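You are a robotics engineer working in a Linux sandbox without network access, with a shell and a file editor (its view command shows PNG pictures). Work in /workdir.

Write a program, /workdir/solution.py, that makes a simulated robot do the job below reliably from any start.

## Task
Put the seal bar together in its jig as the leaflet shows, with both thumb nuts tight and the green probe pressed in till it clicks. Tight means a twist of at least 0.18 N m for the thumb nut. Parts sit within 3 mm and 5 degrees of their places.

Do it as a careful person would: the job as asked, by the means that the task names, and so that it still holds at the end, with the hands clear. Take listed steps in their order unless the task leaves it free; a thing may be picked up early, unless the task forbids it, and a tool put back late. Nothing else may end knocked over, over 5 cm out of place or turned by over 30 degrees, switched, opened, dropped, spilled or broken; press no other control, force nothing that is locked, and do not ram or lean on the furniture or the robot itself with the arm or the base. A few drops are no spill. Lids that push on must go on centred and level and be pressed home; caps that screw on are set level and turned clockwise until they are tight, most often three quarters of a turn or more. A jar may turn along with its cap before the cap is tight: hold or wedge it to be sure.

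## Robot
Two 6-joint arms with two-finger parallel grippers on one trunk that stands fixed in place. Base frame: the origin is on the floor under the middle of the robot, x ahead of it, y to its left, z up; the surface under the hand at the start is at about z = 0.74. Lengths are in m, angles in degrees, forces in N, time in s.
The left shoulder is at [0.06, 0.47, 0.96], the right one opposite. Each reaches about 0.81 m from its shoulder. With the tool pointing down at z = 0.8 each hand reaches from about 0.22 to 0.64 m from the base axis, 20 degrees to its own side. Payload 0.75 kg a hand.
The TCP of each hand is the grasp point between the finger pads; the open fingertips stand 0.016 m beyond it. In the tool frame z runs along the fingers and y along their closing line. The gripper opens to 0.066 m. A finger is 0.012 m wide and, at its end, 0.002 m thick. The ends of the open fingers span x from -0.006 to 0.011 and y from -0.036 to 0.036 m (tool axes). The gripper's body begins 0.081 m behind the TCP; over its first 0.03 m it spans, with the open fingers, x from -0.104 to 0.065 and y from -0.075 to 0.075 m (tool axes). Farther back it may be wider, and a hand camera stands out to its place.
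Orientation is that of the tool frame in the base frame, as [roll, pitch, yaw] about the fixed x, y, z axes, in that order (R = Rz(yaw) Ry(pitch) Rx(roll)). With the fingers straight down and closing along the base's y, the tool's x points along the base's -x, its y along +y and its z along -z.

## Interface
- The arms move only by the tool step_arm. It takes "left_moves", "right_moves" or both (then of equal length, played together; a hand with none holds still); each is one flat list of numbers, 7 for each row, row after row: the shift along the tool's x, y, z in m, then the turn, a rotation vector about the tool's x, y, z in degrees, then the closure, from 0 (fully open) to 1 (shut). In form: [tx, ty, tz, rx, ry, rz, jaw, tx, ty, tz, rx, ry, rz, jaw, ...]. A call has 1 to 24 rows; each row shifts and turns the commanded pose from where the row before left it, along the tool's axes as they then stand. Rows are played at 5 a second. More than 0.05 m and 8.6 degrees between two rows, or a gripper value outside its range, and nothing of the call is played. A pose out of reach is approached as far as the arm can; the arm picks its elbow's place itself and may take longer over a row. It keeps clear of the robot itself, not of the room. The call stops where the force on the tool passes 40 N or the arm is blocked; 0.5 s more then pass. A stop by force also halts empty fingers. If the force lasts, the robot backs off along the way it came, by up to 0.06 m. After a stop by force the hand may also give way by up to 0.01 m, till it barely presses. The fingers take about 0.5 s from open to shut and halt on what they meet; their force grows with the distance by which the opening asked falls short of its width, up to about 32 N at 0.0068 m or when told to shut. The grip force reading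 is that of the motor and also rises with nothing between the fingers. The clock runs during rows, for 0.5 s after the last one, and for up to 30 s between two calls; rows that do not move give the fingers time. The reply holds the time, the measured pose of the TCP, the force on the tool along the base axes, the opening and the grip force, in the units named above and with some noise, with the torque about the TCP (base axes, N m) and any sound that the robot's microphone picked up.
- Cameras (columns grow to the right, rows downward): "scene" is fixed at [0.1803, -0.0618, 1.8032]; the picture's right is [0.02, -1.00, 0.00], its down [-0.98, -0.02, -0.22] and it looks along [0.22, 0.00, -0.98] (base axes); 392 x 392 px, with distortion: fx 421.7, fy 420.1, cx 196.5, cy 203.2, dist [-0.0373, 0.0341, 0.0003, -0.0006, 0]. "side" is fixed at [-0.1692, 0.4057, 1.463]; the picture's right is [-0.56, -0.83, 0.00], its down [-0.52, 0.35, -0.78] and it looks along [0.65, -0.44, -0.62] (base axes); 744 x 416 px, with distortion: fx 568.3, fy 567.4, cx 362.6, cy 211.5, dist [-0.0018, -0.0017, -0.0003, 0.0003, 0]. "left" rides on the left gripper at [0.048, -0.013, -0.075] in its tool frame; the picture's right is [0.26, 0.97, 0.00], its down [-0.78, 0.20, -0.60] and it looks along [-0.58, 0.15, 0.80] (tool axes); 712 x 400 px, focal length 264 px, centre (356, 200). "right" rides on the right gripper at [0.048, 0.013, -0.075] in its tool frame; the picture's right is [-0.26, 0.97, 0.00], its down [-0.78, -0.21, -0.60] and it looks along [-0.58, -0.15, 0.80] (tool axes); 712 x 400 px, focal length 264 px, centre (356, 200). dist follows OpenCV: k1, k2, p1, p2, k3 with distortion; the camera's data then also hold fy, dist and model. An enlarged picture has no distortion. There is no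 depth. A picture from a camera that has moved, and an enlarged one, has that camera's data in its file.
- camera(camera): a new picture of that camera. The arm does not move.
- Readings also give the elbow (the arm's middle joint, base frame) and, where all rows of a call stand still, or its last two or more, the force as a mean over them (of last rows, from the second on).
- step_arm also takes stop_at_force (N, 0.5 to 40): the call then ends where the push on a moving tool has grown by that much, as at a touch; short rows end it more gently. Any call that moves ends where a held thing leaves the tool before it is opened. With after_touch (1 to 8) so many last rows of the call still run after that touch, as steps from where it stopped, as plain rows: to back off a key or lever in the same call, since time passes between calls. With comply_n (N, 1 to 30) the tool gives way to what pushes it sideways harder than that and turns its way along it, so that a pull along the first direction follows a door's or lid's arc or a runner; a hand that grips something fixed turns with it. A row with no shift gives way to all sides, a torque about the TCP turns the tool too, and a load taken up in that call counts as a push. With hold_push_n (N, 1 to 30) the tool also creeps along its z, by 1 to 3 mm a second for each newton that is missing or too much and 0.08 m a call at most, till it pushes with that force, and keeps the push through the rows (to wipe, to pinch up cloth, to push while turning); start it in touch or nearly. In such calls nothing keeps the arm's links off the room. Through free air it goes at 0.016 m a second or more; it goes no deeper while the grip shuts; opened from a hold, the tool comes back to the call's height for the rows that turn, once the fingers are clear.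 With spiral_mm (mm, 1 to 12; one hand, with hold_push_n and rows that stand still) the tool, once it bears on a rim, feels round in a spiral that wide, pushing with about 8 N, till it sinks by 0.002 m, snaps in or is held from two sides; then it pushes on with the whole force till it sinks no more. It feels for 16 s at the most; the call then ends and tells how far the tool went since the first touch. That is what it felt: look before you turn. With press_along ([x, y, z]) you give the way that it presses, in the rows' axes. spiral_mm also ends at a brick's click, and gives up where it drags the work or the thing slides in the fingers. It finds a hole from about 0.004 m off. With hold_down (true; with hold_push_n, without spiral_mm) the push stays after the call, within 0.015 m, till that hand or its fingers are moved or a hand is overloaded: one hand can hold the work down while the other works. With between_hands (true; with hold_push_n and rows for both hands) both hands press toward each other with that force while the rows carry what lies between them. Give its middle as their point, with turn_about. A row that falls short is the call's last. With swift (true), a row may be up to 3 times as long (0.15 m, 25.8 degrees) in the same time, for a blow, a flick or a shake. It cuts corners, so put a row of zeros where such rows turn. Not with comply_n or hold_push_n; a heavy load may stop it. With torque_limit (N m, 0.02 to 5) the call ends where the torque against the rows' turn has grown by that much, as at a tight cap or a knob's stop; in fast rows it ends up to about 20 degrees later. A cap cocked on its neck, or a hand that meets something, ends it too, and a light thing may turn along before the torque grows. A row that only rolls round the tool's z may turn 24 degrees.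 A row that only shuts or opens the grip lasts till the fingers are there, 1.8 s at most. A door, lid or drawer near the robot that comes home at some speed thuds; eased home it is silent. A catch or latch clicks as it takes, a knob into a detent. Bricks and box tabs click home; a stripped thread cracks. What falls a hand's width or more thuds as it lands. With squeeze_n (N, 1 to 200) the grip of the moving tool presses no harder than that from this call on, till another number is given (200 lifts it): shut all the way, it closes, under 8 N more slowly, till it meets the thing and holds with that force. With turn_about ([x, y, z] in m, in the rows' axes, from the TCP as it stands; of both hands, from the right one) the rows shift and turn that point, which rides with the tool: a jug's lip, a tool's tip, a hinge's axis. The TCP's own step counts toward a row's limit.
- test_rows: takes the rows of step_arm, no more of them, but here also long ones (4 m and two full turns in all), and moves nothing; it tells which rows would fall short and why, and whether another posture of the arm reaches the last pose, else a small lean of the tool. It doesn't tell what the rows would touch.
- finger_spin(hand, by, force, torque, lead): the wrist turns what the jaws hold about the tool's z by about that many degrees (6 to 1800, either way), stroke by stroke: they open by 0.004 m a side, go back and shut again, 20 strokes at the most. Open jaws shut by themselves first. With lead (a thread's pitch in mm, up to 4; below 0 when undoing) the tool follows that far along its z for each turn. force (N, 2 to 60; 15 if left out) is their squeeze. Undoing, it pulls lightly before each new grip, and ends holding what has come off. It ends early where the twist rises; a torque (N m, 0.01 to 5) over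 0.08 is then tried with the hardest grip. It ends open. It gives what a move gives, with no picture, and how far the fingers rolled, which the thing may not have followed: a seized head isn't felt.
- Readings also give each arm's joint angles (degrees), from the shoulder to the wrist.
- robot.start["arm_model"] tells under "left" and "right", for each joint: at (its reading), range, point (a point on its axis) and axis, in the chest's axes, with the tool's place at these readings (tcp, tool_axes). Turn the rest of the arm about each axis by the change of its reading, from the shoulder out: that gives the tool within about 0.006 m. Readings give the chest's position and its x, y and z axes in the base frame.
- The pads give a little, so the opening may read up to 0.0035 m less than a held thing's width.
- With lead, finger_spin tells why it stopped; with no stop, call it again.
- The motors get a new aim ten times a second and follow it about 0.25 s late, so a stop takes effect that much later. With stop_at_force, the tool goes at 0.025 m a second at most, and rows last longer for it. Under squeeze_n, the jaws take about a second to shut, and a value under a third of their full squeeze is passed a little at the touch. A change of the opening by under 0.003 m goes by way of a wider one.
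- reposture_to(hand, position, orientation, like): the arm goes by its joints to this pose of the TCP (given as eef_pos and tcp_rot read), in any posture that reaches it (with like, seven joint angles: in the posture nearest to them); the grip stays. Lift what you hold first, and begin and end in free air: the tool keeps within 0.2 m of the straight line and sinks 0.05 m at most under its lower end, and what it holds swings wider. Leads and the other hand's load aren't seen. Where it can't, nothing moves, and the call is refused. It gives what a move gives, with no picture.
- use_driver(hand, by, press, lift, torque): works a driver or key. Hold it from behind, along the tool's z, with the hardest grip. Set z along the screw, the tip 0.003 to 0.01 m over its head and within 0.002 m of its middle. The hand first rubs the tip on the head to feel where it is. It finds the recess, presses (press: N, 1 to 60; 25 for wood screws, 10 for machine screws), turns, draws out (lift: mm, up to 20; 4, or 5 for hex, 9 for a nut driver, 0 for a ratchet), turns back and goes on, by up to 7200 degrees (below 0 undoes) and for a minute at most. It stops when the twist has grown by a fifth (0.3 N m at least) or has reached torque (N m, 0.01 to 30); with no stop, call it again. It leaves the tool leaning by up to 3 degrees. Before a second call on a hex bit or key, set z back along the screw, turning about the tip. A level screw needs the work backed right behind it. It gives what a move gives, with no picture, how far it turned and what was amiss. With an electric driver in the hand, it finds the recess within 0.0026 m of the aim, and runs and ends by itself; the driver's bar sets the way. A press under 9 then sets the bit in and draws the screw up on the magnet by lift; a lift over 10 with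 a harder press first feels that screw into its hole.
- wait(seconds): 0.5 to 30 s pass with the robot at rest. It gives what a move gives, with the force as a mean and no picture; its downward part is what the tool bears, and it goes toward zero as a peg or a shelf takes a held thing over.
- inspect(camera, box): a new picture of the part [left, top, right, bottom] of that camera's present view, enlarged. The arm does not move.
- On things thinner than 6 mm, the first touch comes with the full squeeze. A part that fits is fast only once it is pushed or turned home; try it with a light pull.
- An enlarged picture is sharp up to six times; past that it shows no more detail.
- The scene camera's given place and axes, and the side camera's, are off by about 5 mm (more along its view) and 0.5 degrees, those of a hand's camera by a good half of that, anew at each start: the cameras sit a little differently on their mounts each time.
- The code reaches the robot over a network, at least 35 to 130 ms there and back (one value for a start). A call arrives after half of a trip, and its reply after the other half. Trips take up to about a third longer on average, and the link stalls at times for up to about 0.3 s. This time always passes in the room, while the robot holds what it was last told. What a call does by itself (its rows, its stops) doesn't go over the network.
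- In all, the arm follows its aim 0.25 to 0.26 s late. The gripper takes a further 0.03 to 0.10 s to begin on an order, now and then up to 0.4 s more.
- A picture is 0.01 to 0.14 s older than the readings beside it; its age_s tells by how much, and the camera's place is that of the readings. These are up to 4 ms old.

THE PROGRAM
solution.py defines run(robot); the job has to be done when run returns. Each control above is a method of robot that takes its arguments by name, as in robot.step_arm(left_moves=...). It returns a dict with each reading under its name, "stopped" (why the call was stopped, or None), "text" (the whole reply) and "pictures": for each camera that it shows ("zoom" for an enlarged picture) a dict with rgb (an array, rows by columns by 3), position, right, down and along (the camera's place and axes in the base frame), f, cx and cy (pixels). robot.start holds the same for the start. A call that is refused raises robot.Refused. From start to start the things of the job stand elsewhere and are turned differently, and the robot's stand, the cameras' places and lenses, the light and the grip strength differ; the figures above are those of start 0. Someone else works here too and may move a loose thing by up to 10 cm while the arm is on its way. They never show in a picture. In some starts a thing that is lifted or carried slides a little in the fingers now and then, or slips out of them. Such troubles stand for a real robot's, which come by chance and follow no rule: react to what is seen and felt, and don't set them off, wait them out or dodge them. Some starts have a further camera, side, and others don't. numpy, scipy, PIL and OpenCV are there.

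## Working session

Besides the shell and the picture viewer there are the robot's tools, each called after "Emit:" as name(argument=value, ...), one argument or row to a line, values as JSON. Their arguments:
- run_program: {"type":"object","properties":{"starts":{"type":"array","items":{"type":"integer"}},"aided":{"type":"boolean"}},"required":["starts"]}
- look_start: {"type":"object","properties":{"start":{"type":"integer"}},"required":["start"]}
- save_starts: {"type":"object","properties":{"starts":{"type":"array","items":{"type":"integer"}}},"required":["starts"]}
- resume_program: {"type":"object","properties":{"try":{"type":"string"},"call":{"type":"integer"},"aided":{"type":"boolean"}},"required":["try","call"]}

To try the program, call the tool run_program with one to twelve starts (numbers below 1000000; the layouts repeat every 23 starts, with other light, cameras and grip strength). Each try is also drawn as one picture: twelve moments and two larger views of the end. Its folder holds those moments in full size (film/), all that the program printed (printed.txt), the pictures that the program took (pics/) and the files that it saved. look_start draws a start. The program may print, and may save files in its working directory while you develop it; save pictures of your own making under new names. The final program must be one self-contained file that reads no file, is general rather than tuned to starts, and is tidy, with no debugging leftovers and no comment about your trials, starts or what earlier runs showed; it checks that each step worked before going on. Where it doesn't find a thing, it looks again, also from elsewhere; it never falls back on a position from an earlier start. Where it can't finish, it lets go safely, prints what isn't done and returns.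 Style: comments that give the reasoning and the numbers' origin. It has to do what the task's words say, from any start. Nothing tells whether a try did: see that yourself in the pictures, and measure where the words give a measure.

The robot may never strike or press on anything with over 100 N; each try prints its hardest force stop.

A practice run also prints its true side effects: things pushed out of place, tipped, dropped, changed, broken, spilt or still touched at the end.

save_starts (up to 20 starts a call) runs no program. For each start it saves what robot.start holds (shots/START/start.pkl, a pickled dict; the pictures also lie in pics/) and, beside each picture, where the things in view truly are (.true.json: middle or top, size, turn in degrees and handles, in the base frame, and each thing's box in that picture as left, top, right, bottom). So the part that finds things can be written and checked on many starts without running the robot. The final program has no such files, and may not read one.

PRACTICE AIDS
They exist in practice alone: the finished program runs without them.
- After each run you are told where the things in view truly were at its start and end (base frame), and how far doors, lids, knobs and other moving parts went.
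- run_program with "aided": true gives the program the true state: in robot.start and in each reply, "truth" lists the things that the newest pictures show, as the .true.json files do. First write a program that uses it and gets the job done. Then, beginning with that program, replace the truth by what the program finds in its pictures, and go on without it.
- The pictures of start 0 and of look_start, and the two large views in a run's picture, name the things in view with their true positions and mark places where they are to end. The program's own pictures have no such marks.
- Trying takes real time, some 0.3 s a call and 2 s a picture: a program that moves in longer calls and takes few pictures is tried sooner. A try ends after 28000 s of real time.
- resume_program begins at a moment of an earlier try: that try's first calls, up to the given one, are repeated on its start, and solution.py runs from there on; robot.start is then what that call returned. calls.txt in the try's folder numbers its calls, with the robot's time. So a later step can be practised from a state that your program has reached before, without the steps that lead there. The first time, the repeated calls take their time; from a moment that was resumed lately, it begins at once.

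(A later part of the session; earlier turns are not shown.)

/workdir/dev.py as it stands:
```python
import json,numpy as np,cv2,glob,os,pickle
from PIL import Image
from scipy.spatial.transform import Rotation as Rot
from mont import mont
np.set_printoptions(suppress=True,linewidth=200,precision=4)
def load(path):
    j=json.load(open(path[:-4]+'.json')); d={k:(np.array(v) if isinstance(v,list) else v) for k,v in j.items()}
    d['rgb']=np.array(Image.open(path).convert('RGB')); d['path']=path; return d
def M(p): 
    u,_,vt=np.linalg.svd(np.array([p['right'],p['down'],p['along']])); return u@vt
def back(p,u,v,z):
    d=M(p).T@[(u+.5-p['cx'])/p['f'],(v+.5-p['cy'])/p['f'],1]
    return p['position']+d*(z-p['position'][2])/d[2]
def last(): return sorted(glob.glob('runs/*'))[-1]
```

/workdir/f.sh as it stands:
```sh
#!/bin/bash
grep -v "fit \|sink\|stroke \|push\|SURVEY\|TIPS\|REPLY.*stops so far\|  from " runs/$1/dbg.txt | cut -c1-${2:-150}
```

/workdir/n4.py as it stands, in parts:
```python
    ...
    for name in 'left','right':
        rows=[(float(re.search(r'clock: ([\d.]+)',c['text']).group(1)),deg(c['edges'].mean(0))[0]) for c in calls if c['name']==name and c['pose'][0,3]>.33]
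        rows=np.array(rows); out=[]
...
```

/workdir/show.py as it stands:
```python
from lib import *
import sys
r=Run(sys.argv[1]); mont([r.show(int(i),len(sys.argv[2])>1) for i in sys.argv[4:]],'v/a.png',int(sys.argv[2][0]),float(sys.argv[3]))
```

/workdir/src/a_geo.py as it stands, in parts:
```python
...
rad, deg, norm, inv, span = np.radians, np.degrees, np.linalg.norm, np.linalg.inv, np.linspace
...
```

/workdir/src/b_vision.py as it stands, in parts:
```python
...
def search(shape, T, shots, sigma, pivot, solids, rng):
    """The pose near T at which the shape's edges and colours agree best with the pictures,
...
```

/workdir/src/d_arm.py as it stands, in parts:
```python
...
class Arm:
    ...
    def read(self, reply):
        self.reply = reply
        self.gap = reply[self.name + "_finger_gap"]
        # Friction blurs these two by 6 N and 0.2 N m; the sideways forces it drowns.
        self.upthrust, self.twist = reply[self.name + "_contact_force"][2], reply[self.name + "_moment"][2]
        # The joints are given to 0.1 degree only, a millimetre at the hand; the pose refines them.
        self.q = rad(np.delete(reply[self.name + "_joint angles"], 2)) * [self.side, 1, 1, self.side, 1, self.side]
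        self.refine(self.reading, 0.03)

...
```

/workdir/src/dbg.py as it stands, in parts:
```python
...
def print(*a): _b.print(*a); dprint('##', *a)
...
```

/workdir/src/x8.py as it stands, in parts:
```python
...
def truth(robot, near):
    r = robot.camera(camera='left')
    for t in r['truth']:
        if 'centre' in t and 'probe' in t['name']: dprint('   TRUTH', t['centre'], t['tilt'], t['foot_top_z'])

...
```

```bash
cd /workdir; cp -r src bak/src_run025; grep -h RSS runs/025_*/dbg.txt | tr '\n' ' '; ./f.sh 025_start30 150 | awk '/MOVE clamp/{on=1} on' | grep -v CHECKP
```

```text
RSS MB 301 cpu 141.721622135 RSS MB 348 cpu 231.768730364 RSS MB 302 cpu 138.12578764 RSS MB 394 cpu 181.078494397 RSS MB 299 cpu 131.710712259 RSS MB 307 cpu 148.974015063 RSS MB 305 cpu 153.386700483 RSS MB 302 cpu 167.797523777 RSS MB 299 cpu 163.822761251 RSS MB 304 cpu 136.06030066 MOVE clamp left 37 [0.37 0.11 0.74] [-49.  45.  81.  -1.  54. -15.] [0.    0.    0.018 1.   ]
   at pick [-0.7  0.7 -0.  -0.  -0.  -0.3] 1.1
   gap 0.0539 held [-0.9973 -0.2017 17.9514]
   place mark [18.6862] raised 0.0
MOVE clamp right 32 direct [ 54.  60.  61.  44.  34. 106.] [ 0.     -0.0063  0.0175  1.    ]
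   at pick [-1.1 -1.   0.7 -0.   0.3  0.1] -0.4
   gap 0.0541 held [-6.069   1.2342 18.585 ]
   place mark [18.1024] raised 0.0
   STOP right stopped in row 16 (right hand): the held thing left the tool; the commanded pose is now the measured one
## While fitting the clamp: stopped in row 16 (right hand): the held thing left the tool; the commanded pose is now the measured one
EXAMINED clamp 0.78 466 [456.2477  32.5821 760.4496] [-0.01 -1.    0.06] [-0.26  0.06  0.96]
MOVE clamp right 25 direct [ 49.  54.  64.  15.  35. -63.] [-0.0014  0.0055  0.0236  1.    ]
   at pick [ 0.2  0.5  1.1  0.6  0.1 -0.1] -1.9
   gap 0.0538 held [ 8.9878  1.9296 23.4813]
   place mark [17.8623] raised 0.0
   STOP right stopped in row 12 (right hand): the held thing left the tool; the commanded pose is now the measured one
## While fitting the clamp: stopped in row 12 (right hand): the held thing left the tool; the commanded pose is now the measured one
EXAMINED clamp 0.94 576 [413.787    1.1624 752.2129] [-0.01  1.   -0.  ] [0.15 0.   0.99]
MOVE clamp right 30 direct [ 42.  54.  71.  51.  48. -87.] [-0.     -0.0003  0.0177  1.    ]
   at pick [ 1.5  0.3  0.8  0.2 -0.2 -0.1] 1.3
   gap 0.0538 held [12.1157  1.4013 14.3928]
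   place mark [17.9627] raised 0.0
   over [-1.4 -1.8 45.4  0.1 -0.9  0.4]
   over [-2.1 -1.5 42.3 -0.4  0.3  0. ]
   before release [-0.1 -0.6  5.9 -0.   0.   0. ]
SEATED clamp [-0.  -0.6  5.7  0.  -0.7  0. ] 0.91
SEATED clamp [ 0.  -0.6  5.6  0.  -0.7  0. ] 0.92
## While fitting the clamp: it is not on its seat
EXAMINED clamp 0.89 529 [520.2299 -33.4674 782.325 ] [-0.  1.  0.] [-0. -0.  1.]
MOVE clamp right 35 direct [ 34.  60.  50.  32.  57. 102.] [ 0.     -0.0051  0.0182  1.    ]
   at pick [ 0.5  0.1  1.3 -0.2  0.2  0.2] -0.4
   gap 0.054 held [-6.073  -0.4255 19.2526]
   place mark [17.3764] raised 0.0
   over [-0.6 -1.9 45.9 -0.5  0.2 -0.1]
   over [ 1.  -0.1 44.2  0.1 -0.1  0.1]
   CAUGHT 23.188880372290054
   CAUGHT 20.93839540215292
   CAUGHT 18.70865522034981
   before release [-0.  -0.8  5.6  0.1  0.3  0.4]
SEATED clamp [ 0.3 -0.7  5.4  0.  -0.7  0.1] 0.89
SEATED clamp [ 0.3 -0.7  5.4 -0.1 -0.5  0.1] 0.86
## While fitting the clamp: it is not on its seat
EXAMINED clamp 0.86 510 [520.5483 -33.5341 782.2904] [-0.  1.  0.] [-0.01 -0.    1.  ]
MOVE clamp right 36 direct [ 32.  58.  58.  49.  52. -93.] [-0.     -0.0067  0.017   1.    ]
   at pick [ 1.   0.1  0.5  0.4 -0.4 -0.2] -1.1
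   gap 0.0539 held [ 7.4872  1.1297 17.1613]
   place mark [18.3234] raised 0.0
   over [-2.1 -1.8 47.6 -0.5 -0.6  0.2]
   over [-0.7 -1.  43.7 -0.2 -0.1  0.2]
   before release [-0.1 -0.7  5.1  0.2  0.4  0.2]
SEATED clamp [-0.1 -0.8  5.1 -0.1 -0.5  0.1] 0.9
SEATED clamp [-0.1 -0.8  5.1 -0.2 -0.3  0.1] 0.82
## While fitting the clamp: it is not on its seat
## While fitting the clamp: the right hand has met something
## While fitting the clamp: the right hand has met something
EXAMINED clamp 0.91 535 [520.1461 -34.2781 781.9978] [-0.01  1.    0.  ] [-0. -0.  1.]
MOVE clamp right 37 direct [ 32.  58.  58.  49.  52. -93.] [ 0.     -0.0067  0.017   1.    ]
   at pick [-0.5  1.  -0.3 -0.1  0.   0.1] -0.4
   gap 0.0537 held [ 7.4268 -0.5494 15.9496]
   place mark [18.2482] raised 0.0
   over [-1.1 -0.1 46.9 -0.2 -1.  -0.3]
   over [-1.  -1.4 40.4  0.   0.3  0.4]
   before release [-0.5 -0.4  5.7 -0.1 -0.   0.3]
SEATED clamp [-0.3 -0.3  5.5  0.  -0.2  0.3] 0.9
SEATED clamp [-0.2 -0.3  5.5 -0.  -0.6  0.3] 0.9
## While fitting the clamp: it is not on its seat
## Not fitted: clamp, plate, nut, nut, probe
RSS MB 394 cpu 181.078494397
```

View /workdir/runs/025_start30/film.png

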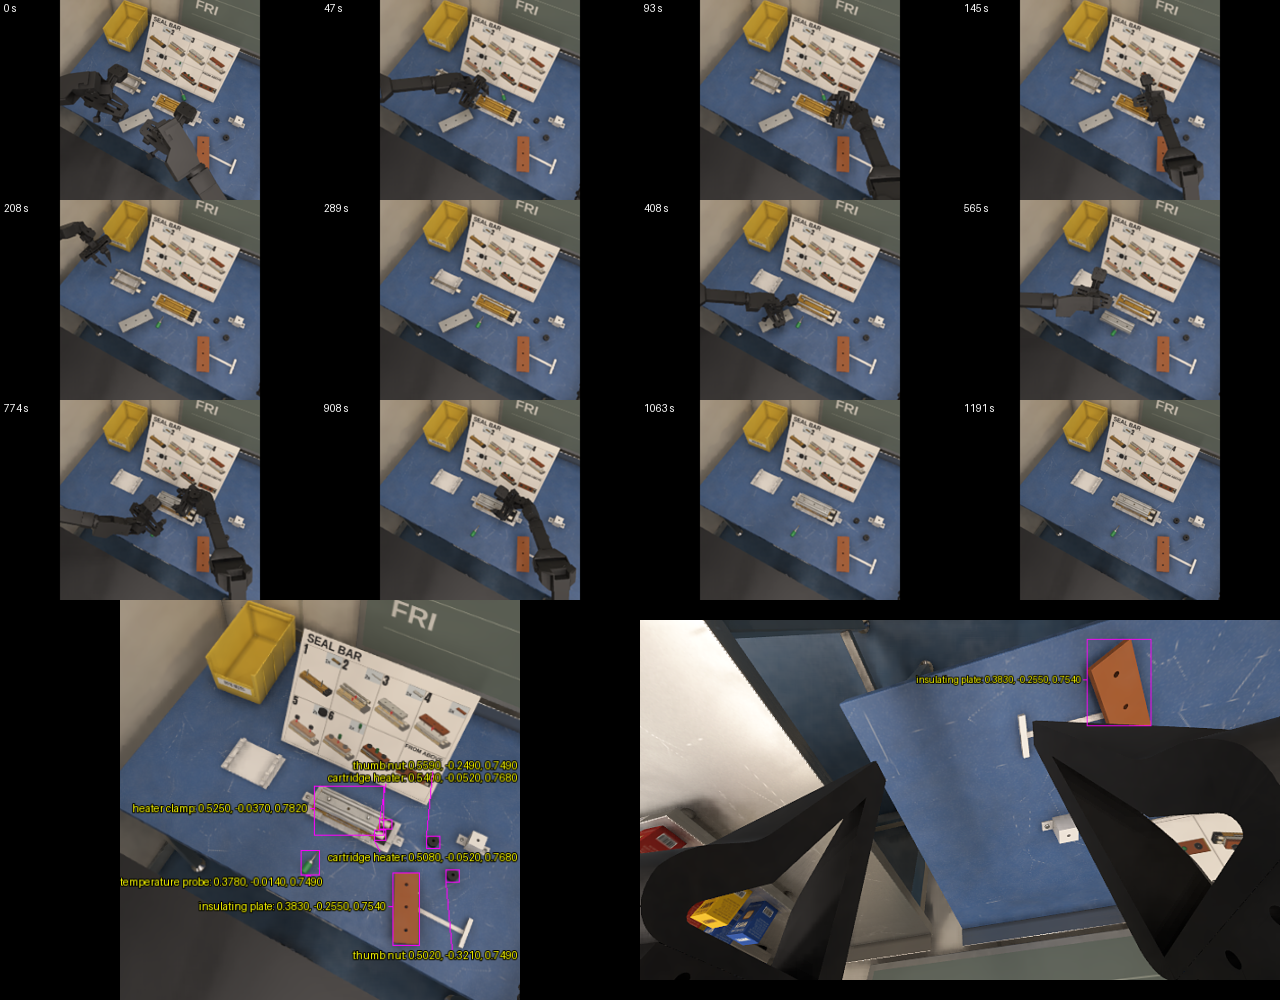

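```bash
cd /workdir && grep -B1 "EXAMINED" runs/025_start30/dbg.txt | cut -c1-120 | grep fit; python3 - <<'EOF'
import pickle
T=pickle.load(open('/workdir/runs/025_start30/truth.pkl','rb'))
last=None
for call,idx,tr in T:
    for t in tr:
        if 'clamp' in t['name']:
            s=(tuple(round(x,3) for x in t['centre']),t.get('tilt'))
            if last is None or abs(s[1]-last[1])>3: print(call,idx,s,t['size'])
            last=s
EOF
```

```text
   fit CLAMP [('left', 161), ('scene', 156)] 466 0.78 moved [2.3 2.  4.7] [ -4.  -14.8   3.1] sd [0.  0.  0.  0.  0.1 0.
   fit CLAMP [('left', 189), ('scene', 183)] 575 0.94 moved [ 1.1 19.8 -2.8] [ 0.2 -7.3 -2.2] sd [0. 0. 0. 0. 0. 0.]
   fit CLAMP [('right', 230), ('scene', 228)] 529 0.89 moved [-0.4  0.2  0.4] [0.  0.6 0. ] sd [0.  0.1 0.  0.  0.1 0. ]
   fit CLAMP [('right', 267), ('scene', 264)] 510 0.86 moved [-0.4 -0.5  1.5] [-0.2 -0.2 -0. ] sd [0.  0.1 0.  0.  0.1 0
   fit CLAMP [('right', 336), ('scene', 333)] 534 0.91 moved [-1.1 -0.5 -0. ] [ 0.1 -0.  -0. ] sd [0.  0.1 0.  0.  0.1 0
3 0 ((0.378, 0.092, 0.748), 0) [0.16, 0.054, 0.016]
321 139 ((0.461, 0.03, 0.76), 15) [0.16, 0.054, 0.016]
373 165 ((0.418, -0.001, 0.752), 171) [0.16, 0.054, 0.016]
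419 193 ((0.525, -0.039, 0.825), 180) [0.16, 0.054, 0.016]
```

```bash
cd /workdir && python3 show.py 025_start30 3 0.75 156 161 183 189 190 191 228 230 231
```

```text
(no output)
```

View /workdir/v/a.png

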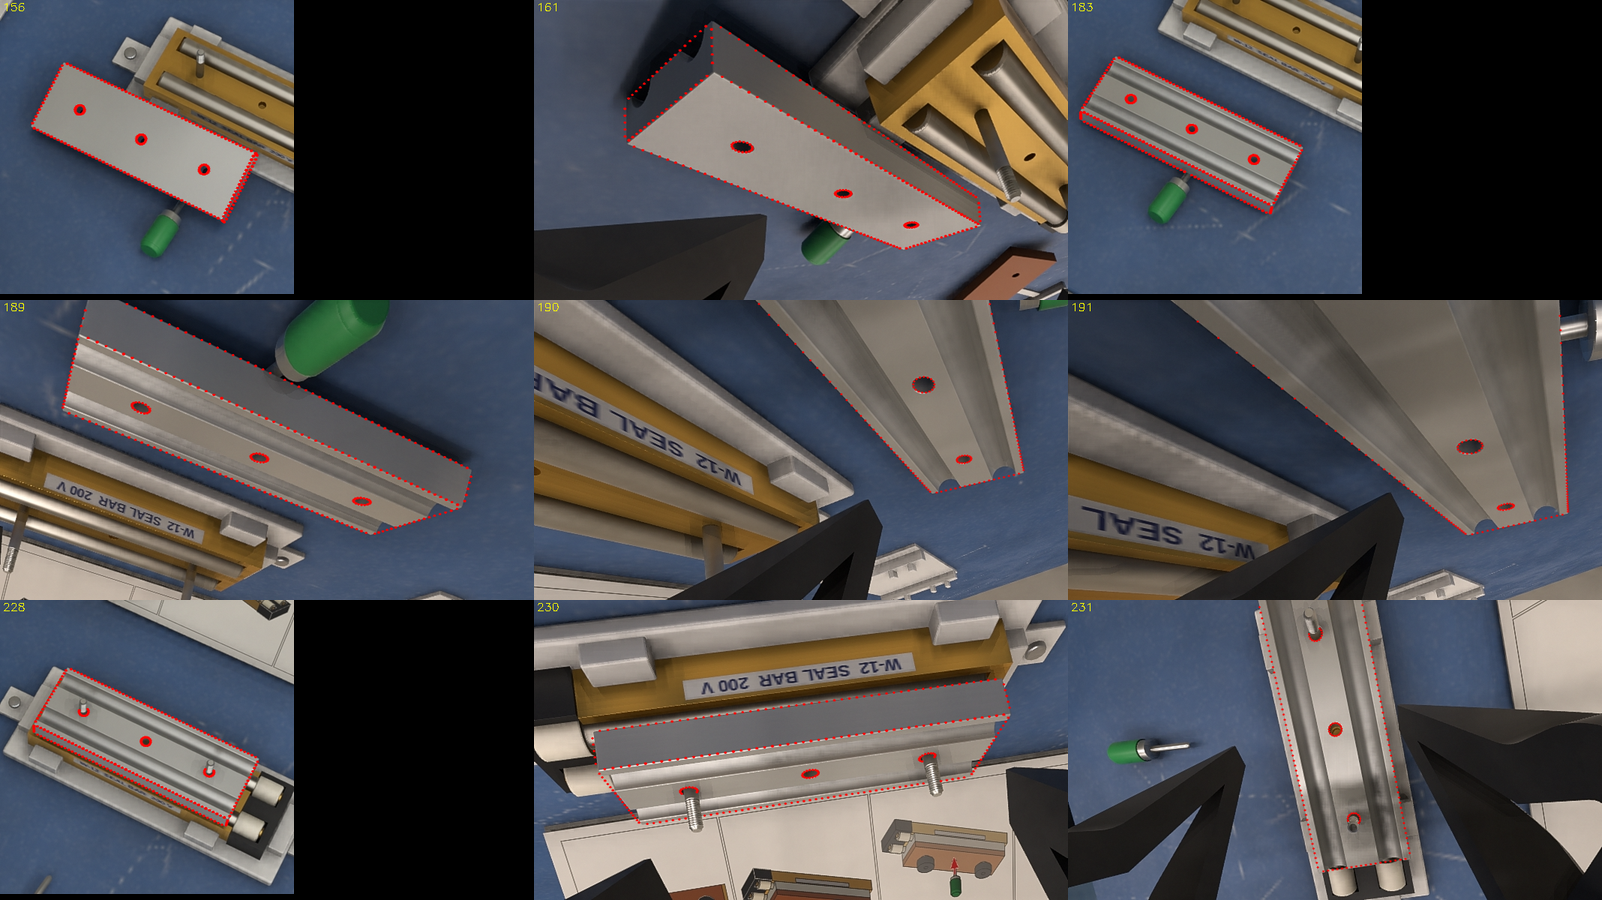

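```bash
cd /workdir && cat > n8.py <<'EOF'
from lib import *
import re,sys
np.set_printoptions(suppress=True,linewidth=200,precision=1)
for f in sorted(glob.glob('runs/%s*/dbg.txt'%sys.argv[1])):
    txt=open(f).read(); calls=None
    for m in re.finditer(r'(While [a-z ]+): the (\w+) hand has met something\nCHECKPOINT trouble (\d+) clock ([\d.]+)',txt):
        calls=calls or pickle.load(open(f.replace('dbg.txt','log.pkl'),'rb'))[1]
        k=[i for i,c in enumerate(calls) if abs(float(re.search(r'clock: ([\d.]+)',c['text']).group(1))-float(m.group(4)))<.06][0]
        print(f.split('/')[1],m.group(1),m.group(4))
        for c in calls[k-2:k+1]:
            g=lambda key: re.search(c['name']+'_'+key+r': (.*)',c['text']).group(1)
            print('   ',c['name'],c['n'],c['pose'][:3,3]*1e3,'q',deg(c['q']).round(),'lag',deg(c['aim']-c['q']),'sag0',deg(c['edges'].mean(0))[0].round(1),g('contact_force'),g('moment'))
EOF
python3 n8.py 025; ./f.sh 025_start26 130 | head -14; ./f.sh 025_start37 130 | grep -B5 -A6 "missed"; grep -B8 "missed the nut" runs/025_start37/dbg.txt | cut -c1-120
```

```text
025_start25 While fitting the nut 1443.2
    left 7 [489.6  54.5 879.7] q [-42.  58.  29.  -5.  93.   7.] lag [-0.   0.7 -1.8  0.1  0.8  0.7] sag0 -0.0 [-7.7, 6.7, -1.5] [0.0, -0.09, 0.09]
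    right 38 [371.5  16.  892.6] q [ 67.  29.  94. -57.  23.  71.] lag [-0.1  0.6 -0.7  1.5 -0.5 -1.6] sag0 1.0 [-1.4, -6.5, 2.1] [-0.09, -0.02, -0.05]
    right 1 [365.9  22.8 897.4] q [ 68.  29.  94. -60.  24.  74.] lag [-0.1  0.  -0.4  1.3 -0.3 -1.4] sag0 1.0 [-0.2, -2.1, 1.1] [0.02, 0.02, 0.02]
025_start26 While making room 269.9
    right 33 [ 271.9 -472.8 1029.7] q [  3. -28. 123.  -2.  84.   5.] lag [ 0.7  0.  -0.2 -1.2  0.2  1.4] sag0 -0.0 [4.6, 0.2, 3.1] [0.05, 0.11, 0.09]
    right 33 [516.7 -72.  813.6] q [ 37.  56.  51.  20.  61. -60.] lag [ 0.1  0.2 -0.4  0.  -0.5 -0.2] sag0 1.0 [-8.1, -5.6, 1.5] [-0.1, 0.1, -0.03]
    right 1 [510.3 -67.3 812.8] q [ 38.  56.  51.  19.  62. -59.] lag [ 0.1 -0.7 -0.4 -0.3  0.   0.2] sag0 1.0 [-0.9, -0.5, -1.6] [0.08, -0.1, 0.06]
025_start26 While fitting the nut 1445.2
    left 27 [ 262.5  466.4 1019.9] q [  4. -29. 126.  -2.  83.   7.] lag [-0.8  1.6 -1.8  1.6  0.8 -0.1] sag0 0.0 [4.2, 0.1, 1.4] [0.05, -0.09, 0.08]
    right 33 [ 552.2 -134.   820.8] q [  39.   47.   67.  -15.   49. -141.] lag [-0.3  0.1 -0.4 -0.5 -0.3 -0. ] sag0 1.0 [-6.0, -3.9, 1.3] [-0.01, 0.11, -0.17]
    right 1 [ 545.5 -124.7  822.7] q [  41.   47.   66.  -15.   49. -140.] lag [-0.2 -1.  -0.3 -0.8 -0.2  1.1] sag0 1.0 [2.8, 1.7, -2.4] [-0.13, 0.01, 0.07]
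025_start30 While fitting the clamp 1027.5
    right 17 [ 271.  -472.7 1028. ] q [ -2. -24. 120.   0.  87.  -8.] lag [ 1.   1.1 -0.2 -1.4  0.1  1.7] sag0 -0.3 [4.8, -1.3, 2.4] [0.01, -0.09, 0.06]
    right 30 [338.  -10.2 901.6] q [ 72.  34.  84. -55.  62.  95.] lag [-0.3  1.5 -1.1  0.9 -0.7 -0.6] sag0 1.0 [-2.3, -7.0, 1.8] [-0.06, 0.06, -0.04]
    right 1 [332.   -5.4 906.4] q [ 74.  34.  84. -57.  62.  97.] lag [-0.3  0.7 -0.7  0.9 -0.8 -0.6] sag0 1.0 [-1.4, -2.5, -0.5] [0.05, 0.08, 0.06]
025_start30 While fitting the clamp 1052.0
    right 25 [ 268.2 -469.9 1030.1] q [ -1. -26. 121.  -1.  87.  -6.] lag [ 0.9  1.8 -0.6 -1.2  0.1  1.2] sag0 1.0 [3.7, 1.8, 1.5] [-0.06, -0.03, -0.02]
    right 33 [412.  -13.9 905.5] q [ 60.  40.  65. -32.  65.  67.] lag [-0.4  1.3 -0.5  0.5 -0.9 -0.5] sag0 1.0 [-4.3, -8.9, -0.1] [-0.06, 0.08, 0.01]
    right 1 [406.3  -7.8 910.6] q [ 62.  40.  65. -34.  66.  69.] lag [-0.4  0.9 -0.7  0.8 -0.5 -0.6] sag0 1.0 [-0.7, -2.6, -1.6] [-0.1, 0.09, -0.03]
025_start38 While fitting the plate 467.9
    left 74 [582.2 131.8 835.5] q [ -27.   55.   49.  -25.   65. -111.] lag [-0.   0.4 -0.2 -0.3  0.1  0.4] sag0 0.1 [0.4, 0.3, 1.5] [0.13, 0.08, 0.01]
    right 33 [476.8  41.9 910.7] q [51. 39. 72. -3. 26.  4.] lag [-0.1  0.4 -0.4  0.2 -0.6  0.2] sag0 1.0 [-4.9, -7.3, 0.5] [-0.08, 0.07, 0.06]
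    right 1 [468.8  47.8 910.2] q [52. 39. 72. -4. 26.  6.] lag [-0.  -1.3 -0.4  0.3 -0.  -0.1] sag0 1.0 [1.5, 1.0, -3.9] [0.03, -0.05, 0.03]
025_start39 While fitting the nut 1065.4
    left 17 [ 266.3  467.8 1025.4] q [ -2. -28. 124.   4.  85.   2.] lag [-0.2  1.1 -0.9  1.2  0.3  0.2] sag0 -0.0 [4.9, -1.0, 2.1] [0.05, -0.07, 0.06]
    right 33 [ 540.9 -192.7  817.6] q [ 25.  43.  72.  20.  53. -63.] lag [-0.   0.3 -0.7 -0.4  0.2 -0.3] sag0 1.0 [-8.0, -4.2, 0.6] [-0.08, 0.05, -0.01]
    right 1 [ 537.  -185.7  819.1] q [ 26.  43.  72.  20.  54. -63.] lag [ 0.1 -1.  -0.3 -0.8 -0.   0.6] sag0 1.0 [-1.4, -0.9, -3.6] [0.02, -0.09, 0.04]
MOVE probe right 21 [ 0.37  -0.01   0.749] [ 30.  64.  52.  45.  59. 103.] [ 0.0016 -0.0055  0.0112  1.    ]
   at pick [ 3.5 -0.6  3.7  0.1 -0.5 -0.2] 2.7
## While making room: the hand does not get down to it
CHECKPOINT trouble 86 clock 151.7
EXAMINED probe 0.7 337 [527.0586 -84.521  749.3056] [-0.    1.    0.02] [-0.   -0.02  1.  ]
MOVE probe right 21 [ 0.37  -0.01   0.749] [ 31.  65.  49.  40.  61. 107.] [ 0.0016 -0.0048  0.011   1.    ]
   at pick [ 3.4 -3.7  3.8  0.3 -0.2 -0.2] 2.0
## While making room: the hand does not get down to it
CHECKPOINT trouble 121 clock 214.3
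EXAMINED probe 0.69 332 [526.9785 -84.6421 749.3953] [-0.    1.    0.01] [-0.   -0.01  1.  ]
## While making room: the right hand has met something
CHECKPOINT trouble 149 clock 269.9
EXAMINED probe 0.73 350 [527.0517 -84.8168 749.2346] [-0.    1.    0.01] [ 0.   -0.01  1.  ]
MOVE probe right 23 [ 0.37  -0.01   0.749] [ 36.  61.  51.  22.  56. 117.] [-0.     -0.0025  0.0149  1.    ]
CHECKPOINT nut_over 463 clock 622.5
   before release [-0.4 -0.1  5.9  0.1  0.2 -0. ]
SEATED nut [-0.6  0.2  6.1  0.  -0.2 -0. ] 0.7
CHECKPOINT nut_standing 493 clock 651.8
STROKE left 148 [[-47.0, 65.0, 29.0, 17.0, 79.0, -77.0], [-37.0, 65.0, 29.0, -14.0, 80.0, 80.0]]
## While fitting the nut: the fingers missed the nut
CHECKPOINT trouble 506 clock 685.2
SEATED nut [-0.2  0.4  5.6  0.4  0.2 -0. ] 0.59
CHECKPOINT nut_standing 518 clock 708.5
STROKE left 144 [[-47.0, 66.0, 27.0, 17.0, 81.0, -77.0], [-37.0, 64.0, 31.0, -14.0, 78.0, 76.0]]
   STOP left stopped in row 7 (left hand): the torque grew by the amount asked; the commanded pose is now the measured one
   twist [0.13 0.11 0.09 0.06 0.06 0.1  0.06 0.08 0.11 0.11] [0.26 0.2  0.18 0.14 0.26 0.32 0.36 0.37]
   fit BAR [('right', 183)] 113 0.82 moved [ 0.2 -0.9  0. ] [-0.1 -0.2 -0. ] sd [0.2 0.2 0.2 0.2 0.2 0.2]
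   fit NUT [('left', 182), ('right', 183), ('scene', 184)] 202 0.7 moved [-0.6  0.2  6.1] [ 0.  -0.2 -0. ] sd [0.1 0.1 0
   fit NUT [('left', 182), ('right', 183), ('scene', 184)] 202 0.7 moved [-0.6  0.2  0.1] [ 0.  -0.3 -0. ] sd [0.1 0.1 0
SEATED nut [-0.6  0.2  6.1  0.  -0.2 -0. ] 0.7
CHECKPOINT nut_standing 493 clock 651.8
STROKE left 148 [[-47.0, 65.0, 29.0, 17.0, 79.0, -77.0], [-37.0, 65.0, 29.0, -14.0, 80.0, 80.0]]
   fit BAR [('left', 185)] 245 0.71 moved [ 1.4 -3.4  0.2] [0.  0.1 0.1] sd [0.1 0.1 0.1 0.1 0.1 0. ]
   fit BAR [('left', 186)] 151 0.65 moved [-0.  -0.7 -0.5] [-0.   0.6  0.2] sd [0.1 0.2 0.1 0.2 0.1 0.1]
## While fitting the nut: the fingers missed the nut
```

```bash
cd /workdir && ls && wc -l src/* && cat build.sh
```

```text
bak
build.sh
dbg.txt
dev.py
dims.py
ed.py
f.sh
g1.py
g10.py
g2.py
g3.py
g4.py
g5.py
g6.py
g7.py
g8.py
g9.py
h1.py
h2.py
h3.py
h4.py
h5.py
h6.py
h7.py
h8.py
h9.py
k1.py
k10.py
k11.py
k2.py
k3.py
k4.py
k5.py
k6.py
k7.py
k8.py
k9.py
lib.py
m1.py
m2.py
m3.py
mont.py
n1.py
n2.py
n3.py
n4.py
n5.py
n6.py
n7.py
n8.py
pics
res.sh
runs
shots
show.py
solution.py
src
start0
t1.py
t2.py
t3.py
t4.py
v
   117 src/a_geo.py
   332 src/b_vision.py
   147 src/c_shapes.py
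   316 src/d_arm.py
    75 src/dbg.py
   106 src/e_bench.py
   115 src/f_eyes.py
   202 src/g_plan.py
   656 src/h_job.py
    66 src/k0.py
     5 src/r0.py
     1 src/state.py
    38 src/x0.py
    18 src/x1.py
    15 src/x2.py
    28 src/x3.py
    35 src/x4.py
    12 src/x5.py
    12 src/x6.py
    46 src/x7.py
    38 src/x8.py
  2380 total
#!/bin/bash
# build.sh [extra files]: core modules + extras -> solution.py
cd /workdir; cat src/a_geo.py src/b_vision.py src/c_shapes.py src/d_arm.py src/e_bench.py src/f_eyes.py src/g_plan.py src/h_job.py $(for f in "$@"; do echo src/$f.py; done) > solution.py; python3 -c "exec(open('/workdir/solution.py').read())"
```

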